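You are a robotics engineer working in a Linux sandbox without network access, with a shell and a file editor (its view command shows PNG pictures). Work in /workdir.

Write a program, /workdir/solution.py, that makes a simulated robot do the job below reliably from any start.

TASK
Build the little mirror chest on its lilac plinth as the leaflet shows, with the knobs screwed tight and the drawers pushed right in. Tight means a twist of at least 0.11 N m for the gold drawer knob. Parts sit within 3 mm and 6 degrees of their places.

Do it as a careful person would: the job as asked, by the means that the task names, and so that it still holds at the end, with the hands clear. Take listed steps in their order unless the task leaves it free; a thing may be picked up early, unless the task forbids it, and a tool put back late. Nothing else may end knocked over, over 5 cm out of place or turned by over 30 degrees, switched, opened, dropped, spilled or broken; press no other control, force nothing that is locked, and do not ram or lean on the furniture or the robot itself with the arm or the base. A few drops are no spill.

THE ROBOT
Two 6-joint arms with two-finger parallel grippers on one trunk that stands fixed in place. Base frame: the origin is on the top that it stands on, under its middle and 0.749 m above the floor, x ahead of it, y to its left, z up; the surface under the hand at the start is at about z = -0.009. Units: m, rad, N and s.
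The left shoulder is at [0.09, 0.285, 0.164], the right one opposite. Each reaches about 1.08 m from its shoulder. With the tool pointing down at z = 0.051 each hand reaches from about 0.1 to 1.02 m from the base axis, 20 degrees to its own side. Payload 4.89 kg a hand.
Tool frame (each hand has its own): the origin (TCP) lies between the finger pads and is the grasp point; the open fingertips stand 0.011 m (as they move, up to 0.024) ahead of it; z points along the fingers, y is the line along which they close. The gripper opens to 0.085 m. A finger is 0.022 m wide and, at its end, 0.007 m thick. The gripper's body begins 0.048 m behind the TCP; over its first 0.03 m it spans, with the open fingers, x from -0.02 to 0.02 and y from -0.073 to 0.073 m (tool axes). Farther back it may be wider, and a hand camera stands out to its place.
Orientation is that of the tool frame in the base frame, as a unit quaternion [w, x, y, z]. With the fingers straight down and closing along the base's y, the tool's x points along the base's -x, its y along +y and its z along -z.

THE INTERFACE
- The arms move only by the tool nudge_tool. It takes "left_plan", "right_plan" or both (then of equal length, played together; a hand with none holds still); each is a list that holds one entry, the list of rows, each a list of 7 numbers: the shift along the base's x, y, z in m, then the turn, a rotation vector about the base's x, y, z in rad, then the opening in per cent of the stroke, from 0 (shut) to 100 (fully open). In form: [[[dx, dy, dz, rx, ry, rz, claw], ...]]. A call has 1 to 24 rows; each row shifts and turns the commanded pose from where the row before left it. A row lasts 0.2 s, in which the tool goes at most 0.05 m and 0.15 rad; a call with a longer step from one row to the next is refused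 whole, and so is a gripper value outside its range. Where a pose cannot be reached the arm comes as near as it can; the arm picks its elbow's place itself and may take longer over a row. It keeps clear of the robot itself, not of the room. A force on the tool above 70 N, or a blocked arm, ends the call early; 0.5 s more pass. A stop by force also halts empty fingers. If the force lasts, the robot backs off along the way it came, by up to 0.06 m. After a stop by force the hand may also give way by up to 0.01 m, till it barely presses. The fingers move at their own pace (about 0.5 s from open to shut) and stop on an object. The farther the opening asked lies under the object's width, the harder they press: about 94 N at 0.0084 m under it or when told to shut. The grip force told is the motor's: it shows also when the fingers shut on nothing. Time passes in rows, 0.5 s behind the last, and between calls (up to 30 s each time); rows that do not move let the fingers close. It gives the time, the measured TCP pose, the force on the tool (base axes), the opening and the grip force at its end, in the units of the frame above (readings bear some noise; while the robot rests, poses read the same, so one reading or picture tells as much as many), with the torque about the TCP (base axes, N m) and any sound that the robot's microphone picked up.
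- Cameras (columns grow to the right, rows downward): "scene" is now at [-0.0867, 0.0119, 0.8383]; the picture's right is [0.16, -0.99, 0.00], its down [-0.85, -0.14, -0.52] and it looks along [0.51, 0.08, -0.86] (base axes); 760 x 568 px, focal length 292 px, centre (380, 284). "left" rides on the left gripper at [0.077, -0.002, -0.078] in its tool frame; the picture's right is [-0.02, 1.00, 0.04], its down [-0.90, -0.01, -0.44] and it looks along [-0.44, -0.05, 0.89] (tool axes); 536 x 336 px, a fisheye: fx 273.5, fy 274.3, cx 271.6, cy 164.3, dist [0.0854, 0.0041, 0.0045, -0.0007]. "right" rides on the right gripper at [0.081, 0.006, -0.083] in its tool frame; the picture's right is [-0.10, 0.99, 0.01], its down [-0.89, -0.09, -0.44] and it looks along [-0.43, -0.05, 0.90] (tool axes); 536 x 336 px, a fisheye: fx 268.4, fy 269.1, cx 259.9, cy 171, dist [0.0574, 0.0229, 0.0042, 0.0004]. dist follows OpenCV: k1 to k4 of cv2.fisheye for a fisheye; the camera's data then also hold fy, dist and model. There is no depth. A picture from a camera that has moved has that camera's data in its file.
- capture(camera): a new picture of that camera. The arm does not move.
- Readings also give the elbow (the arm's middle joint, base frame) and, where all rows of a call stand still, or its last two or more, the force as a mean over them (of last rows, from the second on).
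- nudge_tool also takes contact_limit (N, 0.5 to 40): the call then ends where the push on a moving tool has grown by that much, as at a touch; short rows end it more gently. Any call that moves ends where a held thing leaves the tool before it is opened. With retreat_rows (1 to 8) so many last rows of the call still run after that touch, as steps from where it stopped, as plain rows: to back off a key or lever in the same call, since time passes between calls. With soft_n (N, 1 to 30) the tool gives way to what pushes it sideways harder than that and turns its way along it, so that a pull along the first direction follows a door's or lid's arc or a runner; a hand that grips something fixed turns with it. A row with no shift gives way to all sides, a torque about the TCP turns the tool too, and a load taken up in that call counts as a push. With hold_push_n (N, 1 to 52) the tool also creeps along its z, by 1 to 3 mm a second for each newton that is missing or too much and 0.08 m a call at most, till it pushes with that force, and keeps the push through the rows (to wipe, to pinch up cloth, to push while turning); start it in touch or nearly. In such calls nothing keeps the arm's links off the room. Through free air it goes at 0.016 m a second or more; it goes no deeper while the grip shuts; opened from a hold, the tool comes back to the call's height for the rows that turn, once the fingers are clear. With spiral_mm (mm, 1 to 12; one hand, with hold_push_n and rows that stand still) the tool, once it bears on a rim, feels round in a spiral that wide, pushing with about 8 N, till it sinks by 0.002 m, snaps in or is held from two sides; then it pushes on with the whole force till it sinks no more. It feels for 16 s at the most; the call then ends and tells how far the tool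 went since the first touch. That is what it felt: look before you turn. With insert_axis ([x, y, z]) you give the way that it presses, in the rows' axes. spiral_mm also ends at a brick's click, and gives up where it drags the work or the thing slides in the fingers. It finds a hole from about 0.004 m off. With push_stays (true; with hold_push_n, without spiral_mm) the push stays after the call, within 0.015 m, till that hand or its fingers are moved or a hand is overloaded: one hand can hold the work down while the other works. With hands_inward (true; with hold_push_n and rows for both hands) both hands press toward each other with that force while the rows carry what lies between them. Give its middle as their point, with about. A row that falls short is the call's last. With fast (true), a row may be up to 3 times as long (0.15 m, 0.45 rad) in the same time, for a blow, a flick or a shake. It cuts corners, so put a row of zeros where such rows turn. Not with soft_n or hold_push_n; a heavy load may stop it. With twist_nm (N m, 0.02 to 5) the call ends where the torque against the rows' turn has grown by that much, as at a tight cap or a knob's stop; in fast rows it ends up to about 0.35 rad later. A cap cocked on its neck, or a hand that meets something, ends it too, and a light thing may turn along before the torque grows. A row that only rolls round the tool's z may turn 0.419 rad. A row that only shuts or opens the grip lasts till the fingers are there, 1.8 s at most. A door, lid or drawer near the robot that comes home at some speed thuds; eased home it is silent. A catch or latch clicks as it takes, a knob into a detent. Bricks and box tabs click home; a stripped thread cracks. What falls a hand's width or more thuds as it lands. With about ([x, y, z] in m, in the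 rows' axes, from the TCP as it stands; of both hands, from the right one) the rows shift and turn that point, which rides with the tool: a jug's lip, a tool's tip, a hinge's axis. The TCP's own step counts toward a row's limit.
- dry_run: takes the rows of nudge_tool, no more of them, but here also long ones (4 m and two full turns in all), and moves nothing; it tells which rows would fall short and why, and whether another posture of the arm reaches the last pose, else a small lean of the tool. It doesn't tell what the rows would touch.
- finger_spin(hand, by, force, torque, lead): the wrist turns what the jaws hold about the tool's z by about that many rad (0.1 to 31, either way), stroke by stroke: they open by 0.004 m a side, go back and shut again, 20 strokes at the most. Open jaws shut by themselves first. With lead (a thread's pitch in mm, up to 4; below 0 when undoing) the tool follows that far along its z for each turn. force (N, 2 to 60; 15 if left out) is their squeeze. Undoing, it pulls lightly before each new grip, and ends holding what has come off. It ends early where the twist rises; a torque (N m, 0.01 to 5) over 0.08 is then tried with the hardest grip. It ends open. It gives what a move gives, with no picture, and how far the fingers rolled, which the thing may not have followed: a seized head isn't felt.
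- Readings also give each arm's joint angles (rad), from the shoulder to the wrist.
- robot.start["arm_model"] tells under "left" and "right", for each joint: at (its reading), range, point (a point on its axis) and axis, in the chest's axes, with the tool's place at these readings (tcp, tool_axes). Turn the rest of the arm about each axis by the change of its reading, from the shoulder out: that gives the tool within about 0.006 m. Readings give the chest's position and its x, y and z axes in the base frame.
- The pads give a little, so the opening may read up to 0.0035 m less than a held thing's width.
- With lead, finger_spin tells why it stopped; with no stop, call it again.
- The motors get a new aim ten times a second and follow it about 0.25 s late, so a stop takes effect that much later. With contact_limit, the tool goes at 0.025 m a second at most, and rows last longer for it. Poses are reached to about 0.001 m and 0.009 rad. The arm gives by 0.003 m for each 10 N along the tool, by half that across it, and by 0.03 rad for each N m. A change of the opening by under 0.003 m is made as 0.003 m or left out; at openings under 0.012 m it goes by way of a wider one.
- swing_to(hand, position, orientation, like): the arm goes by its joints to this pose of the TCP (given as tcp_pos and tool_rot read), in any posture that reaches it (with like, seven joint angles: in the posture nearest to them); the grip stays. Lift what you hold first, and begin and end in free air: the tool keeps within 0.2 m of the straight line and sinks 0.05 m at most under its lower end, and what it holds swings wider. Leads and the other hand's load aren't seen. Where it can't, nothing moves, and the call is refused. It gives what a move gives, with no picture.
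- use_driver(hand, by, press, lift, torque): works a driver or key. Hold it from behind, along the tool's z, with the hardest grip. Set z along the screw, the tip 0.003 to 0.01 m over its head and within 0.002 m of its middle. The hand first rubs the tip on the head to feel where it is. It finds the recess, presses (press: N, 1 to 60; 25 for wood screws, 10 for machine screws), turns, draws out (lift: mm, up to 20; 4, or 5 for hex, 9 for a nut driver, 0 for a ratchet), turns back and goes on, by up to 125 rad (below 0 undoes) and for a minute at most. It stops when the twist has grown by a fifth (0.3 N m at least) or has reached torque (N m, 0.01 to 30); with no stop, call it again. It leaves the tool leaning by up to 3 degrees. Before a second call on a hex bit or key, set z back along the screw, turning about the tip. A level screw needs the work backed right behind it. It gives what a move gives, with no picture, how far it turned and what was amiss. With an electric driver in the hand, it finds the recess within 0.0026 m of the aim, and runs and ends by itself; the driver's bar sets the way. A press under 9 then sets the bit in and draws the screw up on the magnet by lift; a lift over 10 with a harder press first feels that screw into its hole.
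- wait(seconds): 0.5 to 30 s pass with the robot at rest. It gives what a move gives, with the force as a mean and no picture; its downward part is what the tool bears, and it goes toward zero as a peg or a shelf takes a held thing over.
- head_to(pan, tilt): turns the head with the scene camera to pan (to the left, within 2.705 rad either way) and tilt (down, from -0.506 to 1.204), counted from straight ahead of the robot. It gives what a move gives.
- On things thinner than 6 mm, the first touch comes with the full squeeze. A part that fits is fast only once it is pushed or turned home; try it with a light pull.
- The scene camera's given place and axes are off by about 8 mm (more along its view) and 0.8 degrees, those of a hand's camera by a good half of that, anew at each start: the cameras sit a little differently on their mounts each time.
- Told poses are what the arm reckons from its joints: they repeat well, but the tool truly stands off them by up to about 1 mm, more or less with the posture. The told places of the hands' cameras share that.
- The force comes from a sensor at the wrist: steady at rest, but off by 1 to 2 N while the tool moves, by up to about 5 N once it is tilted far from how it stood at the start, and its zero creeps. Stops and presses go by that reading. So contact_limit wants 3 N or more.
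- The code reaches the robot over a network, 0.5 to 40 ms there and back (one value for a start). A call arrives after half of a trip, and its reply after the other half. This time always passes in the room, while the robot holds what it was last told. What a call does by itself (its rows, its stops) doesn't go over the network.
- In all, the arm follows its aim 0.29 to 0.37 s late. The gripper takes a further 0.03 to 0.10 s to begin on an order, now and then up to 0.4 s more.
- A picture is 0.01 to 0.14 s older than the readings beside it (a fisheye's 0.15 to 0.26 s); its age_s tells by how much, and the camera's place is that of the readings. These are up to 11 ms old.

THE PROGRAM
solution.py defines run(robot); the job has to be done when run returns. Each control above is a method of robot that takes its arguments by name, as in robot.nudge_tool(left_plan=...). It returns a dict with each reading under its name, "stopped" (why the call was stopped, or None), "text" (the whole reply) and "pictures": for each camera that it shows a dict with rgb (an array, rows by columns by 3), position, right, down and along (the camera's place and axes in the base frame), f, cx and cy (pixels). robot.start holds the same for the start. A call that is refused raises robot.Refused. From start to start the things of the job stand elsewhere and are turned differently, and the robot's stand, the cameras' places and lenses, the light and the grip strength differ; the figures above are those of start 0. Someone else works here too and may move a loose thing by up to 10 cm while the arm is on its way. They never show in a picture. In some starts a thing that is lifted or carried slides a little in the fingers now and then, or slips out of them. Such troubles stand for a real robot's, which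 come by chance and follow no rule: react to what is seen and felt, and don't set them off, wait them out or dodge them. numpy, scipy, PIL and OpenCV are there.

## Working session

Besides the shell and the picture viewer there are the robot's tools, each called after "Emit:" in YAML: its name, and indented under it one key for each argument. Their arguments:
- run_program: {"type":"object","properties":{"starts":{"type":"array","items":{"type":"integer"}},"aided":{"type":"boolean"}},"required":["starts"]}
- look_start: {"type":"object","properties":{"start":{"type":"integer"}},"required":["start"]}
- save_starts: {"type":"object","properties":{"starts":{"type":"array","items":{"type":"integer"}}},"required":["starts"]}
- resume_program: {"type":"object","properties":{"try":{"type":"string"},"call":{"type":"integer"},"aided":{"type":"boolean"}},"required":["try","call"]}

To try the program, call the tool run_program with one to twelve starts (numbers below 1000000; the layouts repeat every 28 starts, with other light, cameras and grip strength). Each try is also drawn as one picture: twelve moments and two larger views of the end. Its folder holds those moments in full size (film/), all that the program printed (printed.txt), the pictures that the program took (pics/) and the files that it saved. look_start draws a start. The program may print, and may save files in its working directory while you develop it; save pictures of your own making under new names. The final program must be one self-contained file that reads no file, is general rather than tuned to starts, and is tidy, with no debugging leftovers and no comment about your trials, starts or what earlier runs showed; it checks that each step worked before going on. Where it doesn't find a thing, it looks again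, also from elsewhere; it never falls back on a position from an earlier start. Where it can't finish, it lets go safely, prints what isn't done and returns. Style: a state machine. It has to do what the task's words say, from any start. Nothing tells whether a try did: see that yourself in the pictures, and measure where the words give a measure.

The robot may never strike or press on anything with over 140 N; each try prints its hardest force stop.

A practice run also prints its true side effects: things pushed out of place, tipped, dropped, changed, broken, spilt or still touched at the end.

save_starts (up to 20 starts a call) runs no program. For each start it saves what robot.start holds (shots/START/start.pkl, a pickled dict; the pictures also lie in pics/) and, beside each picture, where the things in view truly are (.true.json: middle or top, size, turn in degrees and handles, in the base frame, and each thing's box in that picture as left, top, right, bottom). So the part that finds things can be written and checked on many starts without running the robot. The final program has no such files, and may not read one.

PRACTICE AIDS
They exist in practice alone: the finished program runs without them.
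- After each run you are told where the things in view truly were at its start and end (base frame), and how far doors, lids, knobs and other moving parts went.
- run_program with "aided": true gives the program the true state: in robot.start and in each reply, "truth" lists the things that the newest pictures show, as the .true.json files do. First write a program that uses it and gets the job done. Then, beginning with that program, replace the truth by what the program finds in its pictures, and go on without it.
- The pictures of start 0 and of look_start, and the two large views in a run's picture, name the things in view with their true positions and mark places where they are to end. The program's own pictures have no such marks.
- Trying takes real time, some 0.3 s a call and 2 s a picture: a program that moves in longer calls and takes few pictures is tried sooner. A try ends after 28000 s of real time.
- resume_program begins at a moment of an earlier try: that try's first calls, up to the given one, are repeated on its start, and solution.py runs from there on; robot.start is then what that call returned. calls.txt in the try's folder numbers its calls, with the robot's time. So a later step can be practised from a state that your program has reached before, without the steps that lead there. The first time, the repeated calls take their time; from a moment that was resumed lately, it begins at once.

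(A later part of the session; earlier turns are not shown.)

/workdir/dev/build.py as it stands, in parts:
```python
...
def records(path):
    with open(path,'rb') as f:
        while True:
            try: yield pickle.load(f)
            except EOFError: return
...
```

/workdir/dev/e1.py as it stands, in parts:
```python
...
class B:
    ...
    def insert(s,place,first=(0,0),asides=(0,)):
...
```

```bash
cd /workdir && cat src/g_search.py src/h_plans.py
```

```text
# ------------------------------------------------------------------ finding things

def blueness(colours):
    """How much bluer than red colours are. The kit, but for its knobs, is bluer than the desk."""
    return np.log((colours[..., 2] + 0.004) / (colours[..., 0] + 0.004))


def is_lilac(colours):
    red, green, blue = np.moveaxis(np.log(colours + 0.004), -1, 0)
    return (red + blue - 2 * green > 0.45) & (blue - green > 0.25)


def level_grid(low, high, height, cell):
    x, y = np.meshgrid(np.arange(low[0], high[0], cell), np.arange(low[1], high[1], cell), indexing="ij")
    return np.stack([x, y, np.full(x.shape, height)], -1)


def find_room(view, height):
    """The room's corner and the leaflet on its stand, from where the desk's wood ends."""
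    cell = 4 * MM
    grid = level_grid((-0.1, -0.7), (1.0, 0.95), height, cell)
    tone = ndimage.gaussian_filter(blueness(view.colours(grid)), 1)
    wood = np.median(tone[norm(grid[..., :2] - [0.25, 0]) < 0.3])
    slope = np.stack([*np.gradient(tone), 0 * tone], -1)
    rim = (norm(slope) > 0.04) & (ndimage.minimum_filter(tone, 7) < wood + 0.4)
    rim[rim] = view.shows(grid[rim])
    beyond = np.roll(ndimage.minimum_filter1d(tone, 25, 0), -15, 0)
    slope[..., 0] *= (beyond > np.roll(tone, 2, 0) + 0.1) | (slope[..., 0] < slope[..., 1])
    points, slope = grid[rim], slope[rim] / (norm(slope[rim])[:, None] + 0.05)

    def border(angle, near, far, share):
        """The strength and the distance of the outermost strong border across that direction."""
        way = heading(angle)
        votes, steps = np.histogram(points @ way, np.arange(near, far, cell), weights=(slope @ way).clip(0) ** 4)
        votes = ndimage.gaussian_filter1d(votes, 1)
        k = np.flatnonzero((votes >= share * votes.max()) & (votes == ndimage.maximum_filter1d(votes, 15)))[-1]
        return votes[k], steps[k] + cell / 2

    angles = np.arange(-16, 16, 0.4) * DEG
    walls = np.array([[border(angle + turn, 0.45, 1.0, 0.35) for turn in (0, np.pi / 2)] for angle in angles])
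    k = walls[..., 0].sum(1).argmax()
    feet = np.array([border(angle, walls[k, 0, 1] - 0.32, walls[k, 0, 1] - 0.12, 1) for angle in angles])
    j = feet[:, 0].argmax()
    if min(*walls[k, :, 0], feet[j, 0]) < 8:
        raise Trouble("the desk's edges were not seen")
    corner = Thing(CORNER, turned(angles[k] * EZ) @ pose((*walls[k, :, 1], height)))
    return corner, find_leaflet(view, turned(angles[j] * EZ) @ pose((feet[j, 1], 0, height)))


def find_leaflet(view, foot):
    """The leaflet that leans back from the y axis of the given frame."""
    face = foot @ turned(EY * LEAFLET_LEAN)
    grid = level_grid((0.01, -0.5), (0.11, 0.5), 0, 4 * MM)[..., ::-1]
    colours = view.colours(apply(face, grid))
    tone = np.where(is_lilac(colours), np.percentile(blueness(colours), 20), blueness(colours))
    steps = ndimage.gaussian_filter1d(np.percentile(tone, 70, 0), 1.5, order=1)
    ys = grid[0, :, 1] / MM
    scores = np.outer(steps.clip(0), -steps) * (np.abs(ys - ys[:, None] - 430) < 70)
    right, left = ys[list(np.unravel_index(scores.argmax(), scores.shape))]
    return Thing(Shape([box("wall", (-14, 200), (right - 12, left + 12), (-20, 0.8 * (left - right)))], None), face)


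def outline_map(views, grid, order):
    """How the colour changes across a level grid, as complex numbers of up to unit length.

    With order 1 they point to the bluer side. With order 2 any change counts, and their angle is
    doubled, so that its sign does not matter.
    """
    coarse = grid[2::5, 2::5]
    field, total = np.zeros(grid.shape[:2], complex), 0.3
    for view in views:
        rays = coarse - view.eye
        weight = view.shows(coarse.reshape(-1, 3)).reshape(rays.shape[:2]) * unit(rays)[..., 2] ** 2 / norm(rays)
        weight = cv2.resize(ndimage.minimum_filter(weight, 3), grid.shape[1::-1])
        total = total + weight
        for part in ndimage.find_objects((weight > 0).astype(int)):
            colours = view.colours(grid[part])
            layers = blueness(colours)[..., None] if order == 1 else np.log(colours + 0.004)
            along_x, along_y = np.gradient(layers, axis=(0, 1))
            slope = ((along_x + 1j * along_y) ** order).mean(2)
            field[part] += weight[part] * slope / (np.abs(slope) + 0.08 ** order)
    return field / total


def likely_spots(views, half, is_round, height, region):
    """The poses at which the outline of a level face with these half sizes stands out, best first."""
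    cell, order = np.clip(half.min() / 8, 1.8 * MM, 3.5 * MM), 2 if is_round else 1
    reach = cell * (round(norm(half) / cell) + 3)
    grid = level_grid(region[0] - reach, region[1] + reach, height, cell)
    field = outline_map(views, grid, order).astype(np.complex64)
    patch = level_grid([-reach] * 2, [reach + cell / 2] * 2, 0, cell)
    yaws = np.arange(0, np.pi, np.pi if is_round else 3 * cell / norm(half))
    scores = []
    for yaw in yaws:
        own = np.abs(apply(turned(-yaw * EZ), patch)[..., :2])
        depth = (half[0] - norm(own) if is_round else (half - own).min(2)) / cell
        along_x, along_y = np.gradient(depth)
        rim = (along_x + 1j * along_y) ** order * np.exp(-0.5 * order * depth ** 2)
        rim /= np.abs(rim).sum()
        scores.append(cv2.filter2D(field.real, -1, rim.real) + cv2.filter2D(field.imag, -1, rim.imag))
    best, yaw = np.max(scores, 0), yaws[np.argmax(scores, 0)]
    peaks = np.argwhere((best == ndimage.maximum_filter(best, round(half.min() / cell) + 5)) & (best > 0.15))
    return [pose(grid[i, j]) @ turned(yaw[i, j] * EZ) for i, j in peaks[np.argsort(-best[tuple(peaks.T)])]]


def seen_share(thing, view, others):
    points = thing.to_world(thing.shape.edge_points[::7])
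    return view.shows(points, [other for other in others if other is not thing]).mean()


def best_views(thing, views, others, count=3):
    merits = [seen_share(thing, view, others) / norm(view.eye - thing.middle) for view in views]
    return [views[k] for k in np.argsort(merits)[::-1][:count] if merits[k] >= 0.4 * max(merits)]


def colour_share(thing, views, others):
    """The share of the thing's visible surface that has a colour it may have."""
    points, names, agreed = thing.to_world(thing.shape.face_points), thing.shape.face_colours, [0]
    for view in views:
        colours = view.colours(points)
        fitting = np.select([np.isin(names, ("lilac", "pink")), names == "gold", names == "white"],
                            [is_lilac(colours), blueness(colours) < -0.5, ~is_lilac(colours) & (blueness(colours) > -0.8)],
                            ~is_lilac(colours) | (names == "mirror"))
        agreed += list(fitting[view.shows(points, dict.fromkeys([thing, *others]))])
    return np.mean(agreed)


def likeness(thing, views, others):
    """How well the thing's edges and colours agree with the views, from 0 to 1."""
    support = edge_support([thing], views, others)
    return support.sum() / max(len(support), 12) * colour_share(thing, views, others)


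def overlaps(thing, others, depth):
    """Whether the thing reaches that deep into one of the others, or stands under it."""
    points = thing.to_world(thing.shape.face_points[::5])
    points = np.vstack([points * [1, 1, 0] + EZ * (points[:, 2].min() + 7 * MM), points])
    return any(other.gap(points, 0.0).min() < -depth for other in others if other is not thing)


def best_of(thing, poses, views, others, freedom):
    """Fit the thing from each of the poses, and leave it in the one that explains most edges."""
    results = []
    for thing.pose in poses:
        fit([thing], views, others, freedom)
        results.append(((edge_support([thing], views, others) - 0.45).sum(), thing.pose))
    results.sort(key=lambda result: -result[0])
    thing.pose = results[0][1]
    return results[0][0] - results[-1 if len(poses) == 1 else 1][0]


def sightings(model, views, known, region, height, tries, turns=2, freedom=slack(5, 5, 1)):
    """Things like the model that stand on the desk as it does, each with its likeness."""
    first = model.shape.solids[0]
    corners = apply(pose(axes=model.pose[:3, :3]), np.array([first.low, first.high]) * model.scale)
    lid = np.r_[corners.mean(0)[:2], corners[:, 2].max() + model.pose[2, 3]]
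    spots = likely_spots(views, np.ptp(corners, axis=0)[:2] / 2, first.round, height + lid[2], region)
    for spot in spots[:12 * tries]:
        poses = [spot @ turned(EZ * 2 * np.pi * k / turns) @ pose(-lid) @ model.pose for k in range(turns)]
        thing = copy.copy(model)
        thing.pose = poses[0]
        if tries and not overlaps(thing, known, 3 * MM):
            near = best_views(thing, views, known)
            best_of(thing, poses, near, known, freedom)
            tries -= 1
            yield likeness(thing, near, known), thing


# ------------------------------------------------------------------ choosing grasps

Plan = namedtuple("Plan", "cost arm part grip pick hold")
HOVER = 0.1


def backed(tools, distances):
    """Each tool pose drawn back along its fingers by each of the distances."""
    return np.reshape(tools, (-1, 1, 4, 4)) @ pose(-np.multiply.outer(distances, EZ))


def awkwardness(desk, arm, ways, width, things, beside=None):
    """How tight and how strained each way (a few tool poses) is; infinite if it is blocked."""
    costs = np.full(len(ways), np.inf)
    usable = ways[:, 0, 2, 2] < -0.3
    if usable.any():
        usable[usable] = desk.clearance(arm, ways[usable, 0], width, things=things, beside=beside) > MM
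    if usable.any():
        tools = ways[usable].reshape(-1, 4, 4)
        gaps = desk.clearance(arm, tools, width, things=things, beside=beside).reshape(usable.sum(), -1)
        margins = arm.linkage.solve(tools)[1].reshape(gaps.shape).min(1)
        cost = (8 * MM / gaps.clip(MM, 15 * MM)).mean(1) + 0.3 / margins.clip(0.05, 0.8)
        costs[usable] = np.where(gaps.min(1) > MM, cost, np.inf)
    return costs


def best_pick(desk, arm, part, grip):
    """The cost of taking the part by that grip, and the twin of the part's pose to take it in."""
    poses = part.pose @ part.twins
    ways = backed(poses @ part.tool_for(grip), (0, 0.012, 0.03, 0.06, HOVER))
    costs = awkwardness(desk, arm, ways, grip.width * part.scale + 16 * MM, desk.things)
    return costs.min(), poses[costs.argmin()]


def best_put(desk, arm, part, grip, goal):
    """The cost of letting the part go at the goal, and its pose in the tool frame for that."""
    tools = part.twins @ part.tool_for(grip)
    coming = goal @ pose(np.multiply.outer((0.012, 0.04, 0.08), EZ)) @ tools[:, None]
    ways = np.concatenate([backed(goal @ tools, (0, 0.03, 0.07)), coming], 1)
    costs = awkwardness(desk, arm, ways, grip.width * part.scale + 8 * MM, [t for t in desk.things if t is not part])
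    return costs.min(), inverse(tools[costs.argmin()])


def plans(desk, part, goal):
    """The ways to take the part and bring it to the goal with one hand."""
    for arm, grip in itertools.product(desk.arms, part.kind.grips):
        pick_cost, pick = best_pick(desk, arm, part, grip)
        if pick_cost < np.inf:
            put_cost, hold = best_put(desk, arm, part, grip, goal)
            if put_cost < np.inf:
                reach = norm(part.middle - arm.linkage.base)
                yield Plan(pick_cost + put_cost + grip.cost + reach, arm, part, grip, pick @ part.tool_for(grip), hold)


def swung(goal, hold, angles, out=0.0):
    """The tool's poses as it turns a knob clockwise by the angles, that far out from its goal."""
    return goal @ pose(EZ * out) @ turned(-np.multiply.outer(angles, EZ)) @ inverse(hold)


def stroke(desk, arm, goal, hold, things=None, beside=None):
    """The widest range of angles through which the arm is free to turn a knob."""
    angles = np.arange(-90, 91, 7.5) * DEG
    free = swung(goal, hold, angles)[:, 2, 2] < -0.33
    for out in (2 * MM, 15 * MM):
        tools = swung(goal, hold, angles[free], out)
        free[free] = desk.clearance(arm, tools, 29 * MM, things=things, beside=beside) > 0.6 * out
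    runs = ndimage.find_objects(ndimage.label(free)[0])
    return max((angles[run][[0, -1]] for run in runs), key=np.ptp, default=np.zeros(2))


def pressings(top):
    """Tool poses in which shut fingers bear on the chest's top."""
    tools = [facing(top.at(x, -8, 8)[:3, 3], flip * top.pose[:3, 0], top.pose[:3, :3] @ [-lean_x, -lean_y, -1])
             for x in (0, -45, 45) for lean_y in (0, 0.35) for lean_x in (0, -0.4, 0.4) for flip in (1, -1)]
    return np.array(tools) @ pose(-EZ * fingertip(0))
```

```bash
cd /workdir && cat dev/e1.py dev/x.py dev/hooks.py dev/build.py dev/fake.py dev/load.py dev/w.py
```

```text
CAL=((0,0,-130,.24,0,5),(30,180,-70,.24,-20,10),(35,-90,0,.24,0,0),(40,180,0,.22,0,15),(35,90,45,.24,10,15),(0,0,80,.21,-15,15),(0,0,135,.24,0,0))
class B:
    def __init__(s,robot):
        s.link=Link(robot); s.arms=[Arm(s.link,h) for h in SIDES]; s.desk=Desk(s.arms); s.eyes=Eyes(s.link,s.arms); s.steps=leaflet(); s.loose=[]; _S['b']=s
    @property
    def places(s): return [p for st in s.steps for p in st]
    @property
    def chest(s): return [s.plinth]+[p.part for p in s.places if p.part]
    def goal(s,place): return s.plinth.pose@scaled(place.pose,s.plinth.scale)
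    def survey(s):
        d=s.desk
        for a in s.arms: a.follow(a.linkage.sweep(a.aim,d.parkings(a)[0]))
        s.link.call('head_to',pan=0.,tilt=1.05); T=list(s.link.readings['truth']); sv=s.eyes.look('scene')
        for t in s.link.robot.start['truth']+s.link.readings['truth']:
            if not any(t['name']==u['name'] and norm(np.subtract(t['centre'],u['centre']))<.01 for u in T): T.append(t)
        t=[t for t in T if 'plinth' in t['name']][0]; sc=t['size'][0]/.21; s.plinth=Thing(PLINTH,true_pose(t),sc); d.height=t['foot_top_z'][0]
        s.loose=[Part(KINDS[n],true_pose(t),sc) for t in T for k,n in TRUE.items() if k in t['name']]
        by={p.kind.name:p for p in s.loose}; lw=by['long wall']; side=np.sign(lw.to_own(by['short wall'].middle)[1])
        d.things=[s.plinth,*s.loose,Thing(WALL_RACK,lw.at(0,side*54.7,-5),sc),Thing(POST_RACK,by['pane'].at(0,0,-5),sc)]
        d.fixtures+=list(find_room(sv,d.height))
        views=[]
        for a in s.arms[::-1]:
            for tilt,lean,roll,dist,right,down in CAL:
                for shrink in(1,.7,.4,0):
                    T=d.lifted(s.eyes.aiming(a,s.plinth.middle,dist,roll-15,tilt*shrink,lean,right,down),.115,a.width)
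                    if d.clearance(a,T,a.width)[0]>.015: d.travel(a,T); views.append(s.eyes.look(a.side)); break
            d.travel(a,d.parkings(a)[0])
        if not FAKE: note('cal',r1(calibrate(s.plinth,views),2),s.plinth.scale,sc)
        d.height=s.plinth.pose[2,3]
        for t in d.things: t.scale=s.plinth.scale
    def fetch(s,place,goal=None):
        d=s.desk; goal=s.goal(place) if goal is None else goal; t0=time.time()
        plan=min((p for part in s.loose if part.kind is place.kind for p in plans(d,part,goal)),key=lambda p:p.cost)
        arm,part=plan.arm,plan.part; part.pose=plan.pick@plan.hold; w=plan.grip.width*part.scale
        note('plan',part.kind.name,arm.side,plan.cost,plan.grip.cost,'%.1fs'%(time.time()-t0))
        d.make_way(arm,backed([plan.pick,goal@inverse(plan.hold)],(0,HOVER)),w+.016); arm.opening=w+.016; d.travel(arm,plan.pick@pose(-EZ*HOVER))
        v=s.eyes.look(arm.side); T0=part.pose; q=fit([part],[v],d.things,slack(5,5,1,1)); note(' seen',q,rel(T0,part.pose))
        arm.settle(part.pose@inverse(plan.hold)); arm.grip(0); note(' grip',mm(arm.width),mm(w),r1(arm.force))
        arm.load,arm.hold=part,plan.hold; s.loose.remove(part)
        arm.play([*arm.line(arm.aim,pose(EZ*.02)@arm.aim,.25),*arm.line(pose(EZ*.02)@arm.aim,pose(EZ*.1)@arm.aim)]); arm.part_width=w
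        return arm
    def see_load(s,arm,v,sl):
        T0=arm.load.pose; q=fit([arm.load],[v],(),sl,arm.tool@pose(EZ*.01)); arm.hold=inverse(arm.tool)@arm.load.pose
        return q,rel(arm.tool,arm.load.pose@inverse(T0)@arm.tool)
    def seats(s,place):
        """world points where the tips enter"""
        sc=s.plinth.scale; k=place.kind; own=apply(scaled(place.pose,sc),(k.tips+EZ*k.depth)*sc); W=apply(s.plinth.pose,own)
        hosts=[(s.plinth,pose())]+[(p.part,scaled(p.pose,sc)) for p in s.places if p.part]
        near=np.argmin([h.gap(W,1.) for h,_ in hosts],0)
        return np.array([apply(hosts[i][0].pose@inverse(hosts[i][1]),o) for i,o in zip(near,own)]),list(dict.fromkeys(hosts[i][0] for i in near))
    def bring(s,arm,place,asides=(0,)):
        d=s.desk; part=arm.load; D=place.kind.depth*part.scale; views=[]
        for aside in asides:
            T=s.goal(place)@pose(EZ*(D+.05))@inverse(arm.hold)@pose(EY*aside)
            d.travel(arm,T); v=s.eyes.look(arm.side); views.append(v)
            note(' load',*s.see_load(arm,v,np.r_[np.array([6,.7,6])*MM,np.array([1,7,1])*DEG]))
            T0=s.plinth.pose; q=fit(s.chest,[v],d.things,slack(6,3)); note(' chest',q,rel(T0,s.plinth.pose))
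        for h in s.seats(place)[1]:
            if h is not s.plinth: T0=h.pose; q=fit([h],views,d.things,slack(.7,.5,.3,2),h.pose); note('  host',q,rel(T0,h.pose))
        T=s.goal(place)@pose(EZ*(D+.005))@inverse(arm.hold)
        arm.play([*arm.line(arm.aim,T@arm.hold@pose(EZ*.045)@inverse(arm.hold)),*arm.line(T@arm.hold@pose(EZ*.045)@inverse(arm.hold),T)]); return views
    def align(s,arm,place,views,offset=(0,0),n=3):
        part=arm.load
        for k in range(n):
            v=s.eyes.look(arm.side); a=s.see_load(arm,v,np.r_[np.array([2,.5,2])*MM,np.array([.5,2,.5])*DEG])
            T0=s.plinth.pose
            if k==0: q=fit(s.chest,views+[v],s.desk.things,slack(1,.5))
            G=s.goal(place); Q=s.seats(place)[0]+G[:3,:3]@[*offset,.005]; P=part.to_world(part.kind.tips); E=(P-Q)@G[:3,:3]
            note('  align',a,rel(T0,s.plinth.pose) if k==0 else '','E',mm(E[[0,-1]]),'max',mm(np.abs(E[:,:2]).max(),2))
            o=arm.tool[:3,3]; r0=np.round(step_between(part.pose,G)[3:]/(.5*DEG)); best=None
            for dr in itertools.product((-1,0,1),repeat=3):
                r=(r0+dr)*.5*DEG; P2=apply(turned(r,o),P); t=np.round((Q-P2).mean(0)/MM)*MM; e=(P2+t-Q)@G[:3,:3]
                c=np.abs(e[:,:2]).max()+.1*np.ptp(e[:,2])+.005*norm(step_between(turned(r)@part.pose,G)[3:])
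                if best is None or c<best[0]: best=(c,t,r,np.abs(e[:,:2]).max())
            if k==n-1 or np.abs(E[:,:2]).max()<best[3]+.1*MM: break
            note('   step',mm(best[1]),r1(best[2]/DEG),'exp',mm(best[3],2))
            arm.play([pose(best[1])@turned(best[2],arm.aim[:3,3])@arm.aim]*2)
        return E[:,2].mean()+.005
    def push(s,arm,place,length,limit=5,pace=.045):
        way=-s.goal(place)[:3,2]; arm.rest(); T0=arm.tool; f0=arm.force
        st=arm.glide(pose(way*length)@arm.aim,pace,contact_limit=limit)
        R=s.goal(place)[:3,:3]; note('  push',mm(length),st,'went',mm((arm.tool[:3,3]-T0[:3,3])@R),'F',r1((arm.force-f0)@R),'left',rel(s.goal(place),arm.load.pose))
        return (inverse(s.goal(place))@arm.load.pose)[2,3]
    def release(s,arm,place):
        part=arm.load; arm.grip(arm.part_width+.008); arm.load=None; place.part=part
        arm.play([*arm.line(arm.aim,arm.aim@pose(-EZ*.035),.4),*arm.line(arm.aim@pose(-EZ*.035),arm.aim@pose(-EZ*.08))])
        v=s.eyes.look(arm.side); T0=s.plinth.pose; part.pose=s.goal(place); q=fit([t for t in s.chest if t is not part],[v],s.desk.things,slack(4,2)); a=rel(T0,s.plinth.pose)
        part.pose=s.goal(place); q2=fit([part],[v],s.desk.things,slack(1,1,6,4),part.pose); note(' done: chest',q,a,'part',q2,rel(s.goal(place),part.pose))
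    def insert(s,place,first=(0,0),asides=(0,)):
        arm=s.fetch(place); views=s.bring(arm,place,asides); D=place.kind.depth*s.plinth.scale
        for off in (first,(0,0),(0,0)):
            g=s.align(arm,place,views,np.array(off)*MM); above=arm.aim; left=s.push(arm,place,g+D+.002)
            note(' RESULT',place.kind.name,off,'in' if left<.0025 else 'blocked')
            if left<.0025: break
            arm.glide(above); views=[]
        else:
            arm.glide(pose(-EZ*g)@arm.aim); arm.play([arm.aim]*3,hold_push_n=15,spiral_mm=3); note(' spiral',rel(s.goal(place),arm.load.pose))
        s.release(arm,place)
FAKE='FAKE' in os.environ
if FAKE: fit=lambda *a:1.
def run(robot):
    try:
        b=B(robot); b.survey(); checkpoint(b,'walls')
        for p,off in zip(b.places[:5],((0,0),(0,0),(.7,0),(0,1.),(1.2,0))): b.insert(p,off)
        checkpoint(b,'top'); b.insert(b.places[5],asides=(-.09,.09)); checkpoint(b,'drawers')
    except Exception: note(traceback.format_exc()[-300:]); print('failed')


# ---- development hooks
import pickle,time,io,base64,zlib,traceback,os
np.set_printoptions(suppress=True,linewidth=220)
_G=globals(); _S=dict(calls=0,n=0,link=None)
def _names(): return {**{k:v for k,v in _G.items() if isinstance(v,(type,Shape))and not k.startswith('_') and k!='Rotation'},**{'kind '+k:v for k,v in KINDS.items()}}
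def _dump(b):
    ids={id(v):k for k,v in _names().items()}; ids[id(b.link.robot)]='robot'; f=io.BytesIO()
    class P(pickle.Pickler):
        def persistent_id(s,o): return ids.get(id(o)) or ('none' if isinstance(o,View) else None)
    r=b.link.readings; b.link.readings={k:v for k,v in r.items() if k not in('pictures',)}
    P(f).dump(b); b.link.readings=r; return zlib.compress(f.getvalue())
def _load(data,robot):
    N={**_names(),'robot':robot,'none':None}
    class U(pickle.Unpickler):
        def persistent_load(s,k): return N[k]
    return U(io.BytesIO(zlib.decompress(data))).load()
def mm(v,d=1): return np.round(np.asarray(v,float)*1000,d).tolist()
def r1(v,d=1): return np.round(np.asarray(v,float),d).tolist()
def rel(a,b):
    s=step_between(pose(),inverse(a)@b); return mm(s[:3])+r1(s[3:]/DEG)
def note(*a):
    with open('log.txt','a') as f: print('%5.0f #%d'%(_S['link'].readings['time'] if _S['link'] else 0,_S['calls']),*[round(float(x),2) if isinstance(x,(float,np.floating)) else x for x in a],file=f)
def said(r): return ' | '.join(l for l in r.get('text','').split('\n') if l.strip() and not l.startswith(('time','left_','right_','chest','head','left joints','right joints','taken')))
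_call=Link.call
def _counted(self,control,**k):
    _S['link']=self; _S['calls']+=1; r=_call(self,control,**k); t=said(r)
    if t: note('   said:',t[:200])
    return r
Link.call=_counted
_look=Eyes.look
def _kept(self,name):
    v=_look(self,name); os.makedirs('.',exist_ok=True); v.number=_S['calls']
    with open('shots.pkl','ab') as f:
        P=dict(v.picture); P['rgb']=cv2.imencode('.png',np.asarray(P['rgb']))[1]
        pickle.dump((v.number,name,{**{k:x for k,x in self.link.readings.items() if k not in('pictures','arm_model','text')},'pictures':{name:P}},_dump(_S['b']) if 'b' in _S else None),f)
    return v
Eyes.look=_kept
def checkpoint(b,state):
    _S['b']=b; note('==',state)
    with open('states.pkl','ab') as f: pickle.dump((_S['calls'],state,_dump(b)),f)
def restore(robot):
    calls,state,data=pickle.loads(base64.b64decode(RESUME)); b=_load(data,robot); _S.update(calls=calls,b=b,link=b.link); b.link.readings.update(robot.start); return b,state
TRUE={'short':'short wall','long':'long wall','chest top':'top','floral':'drawer','post':'post','pane':'pane','rail':'rail','knob':'knob'}
def true_pose(t): return pose([*t['centre'][:2],t['foot_top_z'][0]])@turned(EZ*t['yaw']*DEG)
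def why(d,arm,T,width,**k):
    q,m=arm.linkage.solve(T[None]); c=d.clearance(arm,T,width,**k)[0]
    if m[0]<=0: return 'reach %s'%r1(q[0],2)
    gaps,things,beside=Desk.last; names=['desk','desk-wrist']+[n+x for n in [getattr(getattr(t,'kind',0),'name','rack/plinth') for t in things]+['pole','plateL','plateR','corner','leaflet']+['hand2']*bool(beside) for x in('','-arm')]+['hand-self','hand-other','arm-other','wrist-self']
    i=int(np.argmin([g.min() for g in gaps])); return '%s[%d] %.0f'%(names[i],gaps[i].argmin(),c*1000)
"""python3 dev/build.py final | EXP.py [RUN CALL|STATE_INDEX]"""
import sys,glob,pickle,base64,re
src=''.join(open(f).read() for f in sorted(glob.glob('/workdir/src/*.py')))
def records(path):
    with open(path,'rb') as f:
        while True:
            try: yield pickle.load(f)
            except EOFError: return
if __name__=='__main__':
    if sys.argv[1]=='final': src=''.join(l for l in src.splitlines(True) if not l.rstrip().endswith('#!'))
    else:
        src+=open('/workdir/dev/hooks.py').read()+'\nRESUME=None\n'
        if len(sys.argv)>2:
            S=[s for s in records(glob.glob(f'/workdir/runs/{sys.argv[2]}/states.pkl')[0]) if s[0]==int(sys.argv[3])][-1 if len(sys.argv)<5 else int(sys.argv[4])]; print('resume',S[:2])
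            src+='RESUME=%r\n'%base64.b64encode(pickle.dumps(S))
        src+=''.join(open('/workdir/dev/'+f).read() for f in sys.argv[1].split(','))
    compile(src,'solution.py','exec'); open('/workdir/solution.py','w').write(src)
"""Kinematic stand-in for the robot: python3 dev/fake.py START..."""
import os; os.environ['OMP_NUM_THREADS']='1'
import pickle,json,sys,glob,runpy,os,numpy as np
from scipy.spatial.transform import Rotation
def truth_of(s):
    T=[]
    for f in sorted(glob.glob(f'/workdir/shots/{s}/pics/*.true.json'))[::-1]:
        for t in json.load(open(f))['things']:
            if not any(t['name']==u['name'] and t['centre']==u['centre'] for u in T): T.append(t)
    return T
class Fake:
    class Refused(Exception): pass
    def __init__(s,start,G):
        s.start=pickle.load(open(f'/workdir/shots/{start}/start.pkl','rb')); s.start['truth']=truth_of(start); s.r=dict(s.start); s.G=G; s.calls=0; s.pics=0
        s.L={h:G['Linkage'](s.start['arm_model'][h],s.start['chest position']) for h in('left','right')}
    def out(s): s.calls+=1; return {k:v for k,v in s.r.items() if k not in('pictures','arm_model')}
    def nudge_tool(s,**k):
        for h in s.L:
            for row in k.get(h+'_plan',[[]])[0]:
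                assert len(k[h+'_plan'][0])<=24 and np.linalg.norm(row[:3])<=.05 and np.linalg.norm(row[3:6])<=.15,row
                s.r[h+'_tcp_pos']=np.array(s.r[h+'_tcp_pos'])+row[:3]; R=Rotation.from_rotvec(row[3:6])*Rotation.from_quat(np.roll(s.r[h+'_tool_rot'],-1)); s.r[h+'_tool_rot']=np.roll(R.as_quat(),1)
                q,m=s.L[h].solve(s.G['pose'](s.r[h+'_tcp_pos'],R.as_matrix())[None]); q=np.insert(q[0],2,0)
                assert m[0]>-.05 and np.abs(q-s.r[h+'_joint angles']).max()<.8,(m,q)
                s.r[h+'_joint angles']=q; s.r[h+'_grip_width']=row[6]*.000853; s.r['time']+=.2
        s.r['time']+=.5; return s.out()
    def wait(s,seconds): s.r['time']+=seconds; return s.out()
    def head_to(s,**k): return s.out()
    def capture(s,camera): s.pics+=1; return dict(pictures={camera:s.start['pictures'][camera]},stopped=None)
if __name__=='__main__':
    os.environ['FAKE']='1'; G=runpy.run_path('/workdir/solution.py'); os.makedirs('/tmp/fake',exist_ok=True); os.chdir('/tmp/fake')
    for st in sys.argv[1:]:
        f=Fake(st,G); G['run'](f); print('start',st,'t',round(f.r['time']),'calls',f.calls,'pics',f.pics)
"""exec solution.py (dev build) and give access to saved states/shots"""
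import os,sys; os.environ['OMP_NUM_THREADS']='1'; sys.path.insert(0,'/workdir/dev'); os.chdir('/workdir')
import glob
from build import records
from mont import mont
from fake import Fake,truth_of
exec(compile(''.join(open(f).read() for f in sorted(glob.glob('/workdir/src/*.py'))+['/workdir/dev/hooks.py']+[f'/workdir/dev/{x}' for x in os.environ.get('EXTRA','e1.py').split(',') if x]),'sol','exec'))
note=lambda *a:print(*[round(float(x),2) if isinstance(x,(float,np.floating)) else x for x in a])
def rundir(run): return glob.glob(f'/workdir/runs/{run}')[0]
def state(run,calls): return _load([s for s in records(rundir(run)+'/states.pkl') if s[0]<=calls][-1][2],None)
def shots(run): return {r[0]:r for r in records(rundir(run)+'/shots.pkl')}
def view_of(rec,after=None):
    """the view, and the builder as it was when the picture was taken (or at record `after`)"""
    n,name,r,data=rec; b=_load((after or rec)[3],None); P=dict(r['pictures'][name]); P['rgb']=cv2.imdecode(P['rgb'],1); b.link.readings.update(r,pictures={name:P})
    v=b.eyes.view(name); v.number=n; return v,b
def draw(view,things,others=(),k=2,box=None):
    x0,y0,w,h=box or (0,0,*view.image.shape[1::-1]); im=cv2.resize(np.asarray(view.picture['rgb'])[y0:y0+h,x0:x0+w],None,fx=k,fy=k,interpolation=cv2.INTER_CUBIC)
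    for t in things:
        for u in view.edges(t,list(dict.fromkeys([*things,*others])),1).pixels-[x0,y0]: cv2.circle(im,tuple(int(x) for x in np.round(((u+.5)*k-.5)*8)),6,(0,255,0),-1,cv2.LINE_AA,3)
    return im
if __name__=='__main__':
    S=shots(sys.argv[1]); idx=eval(sys.argv[2])
    mont([cv2.imdecode(S[i][2]['pictures'][S[i][1]]['rgb'],1) for i in idx],int(sys.argv[3]),'my/v.png',float(sys.argv[4]),list(idx),True)
import os; os.environ['FAKE']='1'
from load import *
import load
load.note=lambda *a:0; os.makedirs('/tmp/fake',exist_ok=True); os.chdir('/tmp/fake')
ALL=[*range(11),39,*range(12,28)]
def world(s,upto):
    f=Fake(s,globals()); b=B(f); d=b.desk; T=f.start['truth']
    t=[t for t in T if 'plinth' in t['name']][0]; sc=t['size'][0]/.21; b.plinth=Thing(PLINTH,true_pose(t),sc); d.height=t['foot_top_z'][0]
    b.loose=[Part(KINDS[n],true_pose(t),sc) for t in T for k,n in TRUE.items() if k in t['name']]
    by={p.kind.name:p for p in b.loose}; lw=by['long wall']; side=np.sign(lw.to_own(by['short wall'].middle)[1]); b.racks=[Thing(WALL_RACK,lw.at(0,side*54.7,-5),sc),Thing(POST_RACK,by['pane'].at(0,0,-5),sc)]
    d.fixtures+=list(find_room(b.eyes.view('scene'),d.height))
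    for st in b.steps[:upto]:
        b.loose=[p for p in b.loose if p.kind is not st[0].kind]
        for p in st: p.part=Part(p.kind,b.goal(p),sc)
    d.things=b.chest+b.loose+b.racks
    return b
```

View /workdir/start0/pics/000_scene.png

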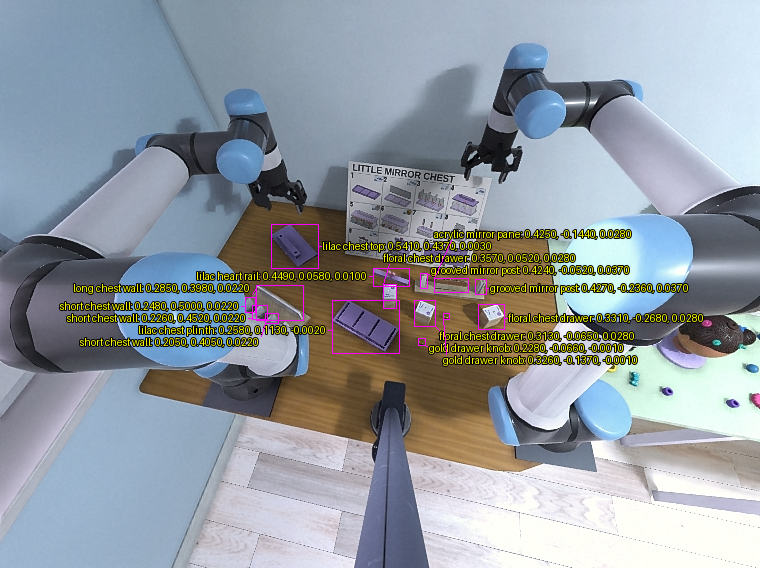

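```bash
cd /workdir && ls runs && tail -40 runs/014_start3/log.txt | cut -c1-220 && python3 -c "
import sys; sys.path.insert(0,'dev')
from build import records
for s in (3,15,16,23): print(s,[(r[0],r[1]) for r in records(f'runs/014_start{s}/states.pkl')])
" && cat shots/3/pics/000_scene.true.json | head -c 2500
```

```text
003_start2
004_start2
005_start23
006_start2
007_start2
008_start2
009_start2
010_start2
011_start2
011_start5
013_start10
013_start15
013_start16
013_start22
013_start25
013_start3
014_start15
014_start16
014_start23
014_start3
  290 #222    said: the right tool went since the first touch: [0.0015, 0.0025, -0.0004]
  290 #222  spiral [-1.5, -1.2, -1.2, -0.0, -0.9, -0.5]
  294 #226  done: chest 0.8 [-1.3, -2.7, 0.0, -0.0, 0.0, 0.2] part 0.97 [0.0, 0.0, -1.4, -0.0, 0.0, -0.1]
  294 #226 == top
  294 #226 plan top left 3.21 0.0 0.3s
  303 #230  seen 0.94 [0.4, 0.0, -0.6, 0.1, -0.2, -0.5]
  308 #234  grip 24.0 24.0 [0.5, 0.5, 0.0]
  317 #239  load 0.88 [-1.0, -0.3, 5.1, -0.3, -0.2, -0.1]
  317 #239  chest 0.72 [0.3, 0.9, 0.3, -0.0, -0.0, -0.1]
  320 #242  load 0.88 [0.8, 0.2, 0.7, 0.1, -0.1, 0.1]
  320 #242  chest 0.72 [-0.2, 1.5, -0.1, 0.0, 0.0, -0.2]
  320 #242   host 0.56 [0.0, -0.0, -0.0, 0.2, -0.0, 0.0]
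  320 #242   host 0.6 [0.1, -0.2, -0.0, 1.1, -0.0, -0.1]
  320 #242   host 0.65 [0.1, -0.2, -0.0, 0.5, 0.7, 0.0]
  320 #242   host 0.82 [-0.1, 0.1, -0.0, 0.1, -0.8, -0.0]
  320 #242   host 0.86 [0.0, -0.2, -0.0, 1.1, -0.6, 0.1]
  323 #245   align (np.float32(0.87106454), [-0.2, -0.2, -0.4, 0.1, 0.3, 0.1]) [-0.1, 0.8, -0.0, -0.0, -0.0, 0.2] E [[-0.5, -1.3, 3.1], [-0.0, -0.7, 0.9]] max 2.1
  323 #245    step [1.0, -1.0, -2.0] [-0.5, 0.5, 0.0] exp 1.07
  326 #248   align (np.float32(0.86274076), [0.0, -0.1, 0.3, -0.0, -0.0, 0.0])  E [[-0.8, 0.1, -0.9], [-0.3, 0.7, -0.4]] max 1.02
  328 #250    said: stopped in row 6 (left hand): the force on the tool changed by as much as was asked; the commanded pose now lies on the row's line, as far along as the tool got
  328 #250   push 12.4 True went [-0.4, -0.3, -5.4] F [-0.1, 0.2, 1.6] left [-0.6, -1.1, 3.5, -0.2, -0.2, 0.1]
  328 #250  RESULT top (0, 0) blocked
  330 #253   align (np.float32(0.8552625), [0.3, -0.1, -0.1, 0.0, -0.1, -0.0]) [0.0, 0.0, 0.0, 0.0, 0.0, 0.0] E [[-0.9, 2.6, -2.8], [0.1, 2.1, -0.3]] max 3.25
  330 #253    step [-1.0, 2.0, 1.0] [0.5, -0.5, 0.5] exp 1.0
  332 #256   align (np.float32(0.88933975), [-0.2, 0.1, -0.3, -0.0, -0.0, 0.1])  E [[0.0, -0.5, -0.1], [0.3, 0.6, -0.1]] max 1.33
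  332 #256    step [1.0, 0.0, -0.0] [0.0, 0.5, 0.0] exp 0.92
  335 #259   align (np.float32(0.85116917), [0.2, 0.1, 0.1, -0.0, 0.1, 0.0])  E [[-0.7, -0.3, -1.2], [-0.4, 0.8, 0.3]] max 1.02
  338 #261    said: stopped in row 6 (left hand): the force on the tool changed by as much as was asked; the commanded pose now lies on the row's line, as far along as the tool got
  338 #261   push 12.6 True went [-0.2, 0.1, -5.6] F [0.5, -0.0, 1.0] left [-0.5, -1.0, 3.6, -0.2, -0.3, 0.1]
  338 #261  RESULT top (0, 0) blocked
  339 #264   align (np.float32(0.86113507), [-0.1, 0.0, -0.1, 0.1, 0.0, -0.1]) [0.0, 0.0, 0.0, 0.0, 0.0, 0.0] E [[-0.8, -1.7, -0.9], [-0.7, -0.2, 0.9]] max 1.65
  339 #264    step [-0.0, -1.0, -0.0] [0.0, 0.0, 0.0] exp 1.05
  342 #267   align (np.float32(0.85761654), [0.0, -0.1, -0.1, 0.0, -0.0, -0.0])  E [[-0.6, -0.8, -0.8], [-0.4, 0.7, 1.0]] max 1.05
  344 #269    said: stopped in row 6 (left hand): the force on the tool changed by as much as was asked; the commanded pose now lies on the row's line, as far along as the tool got
  344 #269   push 13.2 True went [-0.1, 0.1, -6.4] F [-0.2, 0.4, 1.6] left [-0.2, -1.2, 3.4, -0.1, -0.6, 0.3]
  344 #269  RESULT top (0, 0) blocked
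  363 #272    said: the left tool went since the first touch: [-0.0035, -0.0027, -0.0025]
  363 #272  spiral [2.1, -0.7, 1.7, -2.5, 0.9, 0.1]
  367 #276  done: chest 0.0 [0.0, 0.0, 0.0, 0.0, 0.0, 0.0] part 0.86 [0.5, -0.6, 0.5, 0.2, -0.3, -0.1]
  367 #276 == drawers
3 [(51, 'walls'), (226, 'top'), (276, 'drawers')]
15 [(51, 'walls'), (211, 'top'), (239, 'drawers')]
16 [(51, 'walls'), (234, 'top'), (272, 'drawers')]
23 [(51, 'walls'), (196, 'top'), (221, 'drawers')]
{"time_s": 0.0, "things": [{"name": "lilac chest plinth", "centre": [0.251, 0.021, 0.003], "size": [0.214, 0.096, 0.016], "yaw": -167.0, "tilt": 0, "foot_top_z": [-0.005, 0.012], "box": [371, 260, 414, 334]}, {"name": "short chest wall", "centre": [0.243, 0.382, 0.029], "size": [0.007, 0.071, 0.058], "yaw": 80.0, "tilt": 0, "foot_top_z": [0.0, 0.059], "box": [254, 264, 273, 294]}, {"name": "short chest wall", "centre": [0.234, 0.325, 0.029], "size": [0.007, 0.071, 0.058], "yaw": 80.0, "tilt": 0, "foot_top_z": [0.0, 0.059], "box": [273, 269, 291, 299]}, {"name": "short chest wall", "centre": [0.224, 0.269, 0.029], "size": [0.007, 0.071, 0.058], "yaw": 80.0, "tilt": 0, "foot_top_z": [0.0, 0.059], "box": [293, 275, 309, 305]}, {"name": "short chest wall", "centre": [0.215, 0.213, 0.029], "size": [0.007, 0.071, 0.058], "yaw": 80.0, "tilt": 0, "foot_top_z": [0.0, 0.059], "box": [313, 280, 328, 311]}, {"name": "long chest wall", "centre": [0.311, 0.283, 0.029], "size": [0.2, 0.007, 0.058], "yaw": 80.0, "tilt": 0, "foot_top_z": [0.0, 0.059], "box": [269, 247, 337, 276]}, {"name": "lilac chest top", "centre": [0.474, 0.303, 0.009], "size": [0.214, 0.096, 0.027], "yaw": 15.0, "tilt": 0, "foot_top_z": [-0.005, 0.022], "box": [295, 192, 329, 252]}, {"name": "floral chest drawer", "centre": [0.277, -0.154, 0.036], "size":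 [0.055, 0.045, 0.082], "yaw": -102.0, "tilt": 0, "foot_top_z": [-0.005, 0.077], "box": [442, 275, 471, 305]}, {"name": "floral chest drawer", "centre": [0.11, -0.106, 0.036], "size": [0.055, 0.045, 0.082], "yaw": 100.0, "tilt": 0, "foot_top_z": [-0.005, 0.077], "box": [422, 335, 449, 359]}, {"name": "floral chest drawer", "centre": [0.259, -0.35, 0.036], "size": [0.055, 0.045, 0.082], "yaw": 79.0, "tilt": 0, "foot_top_z": [-0.005, 0.077], "box": [512, 290, 546, 319]}, {"name": "grooved mirror post", "centre": [0.366, -0.184, 0.047], "size": [0.016, 0.016, 0.092], "yaw": 73.0, "tilt": 0, "foot_top_z": [0.0, 0.093], "box": [462, 251, 476, 270]}, {"name": "grooved mirror post", "centre": [0.324, -0.384, 0.047], "size": [0.016, 0.016, 0.092], "yaw": -9.0, "tilt": 0, "foot_top_z": [0.0, 0.093], "box": [533, 274, 552, 291]}, {"name": "acrylic mirror pane", "centre": [0.345, -0.284, 0.037], "size": [0.109, 0.005, 0.072], "yaw": 78.0, "tilt": 0, "foot_top_z": [0.0, 0.073], "box": [481, 261, 528, 284]}, {"name": "lilac heart rail", "centre": [0.066, 0.176, 0.017], "size": [0.143, 0.018, 0.043], "yaw": 61.0, "tilt": 0, "foot_top_z": [-0.005, 0.038], "box": [30
```

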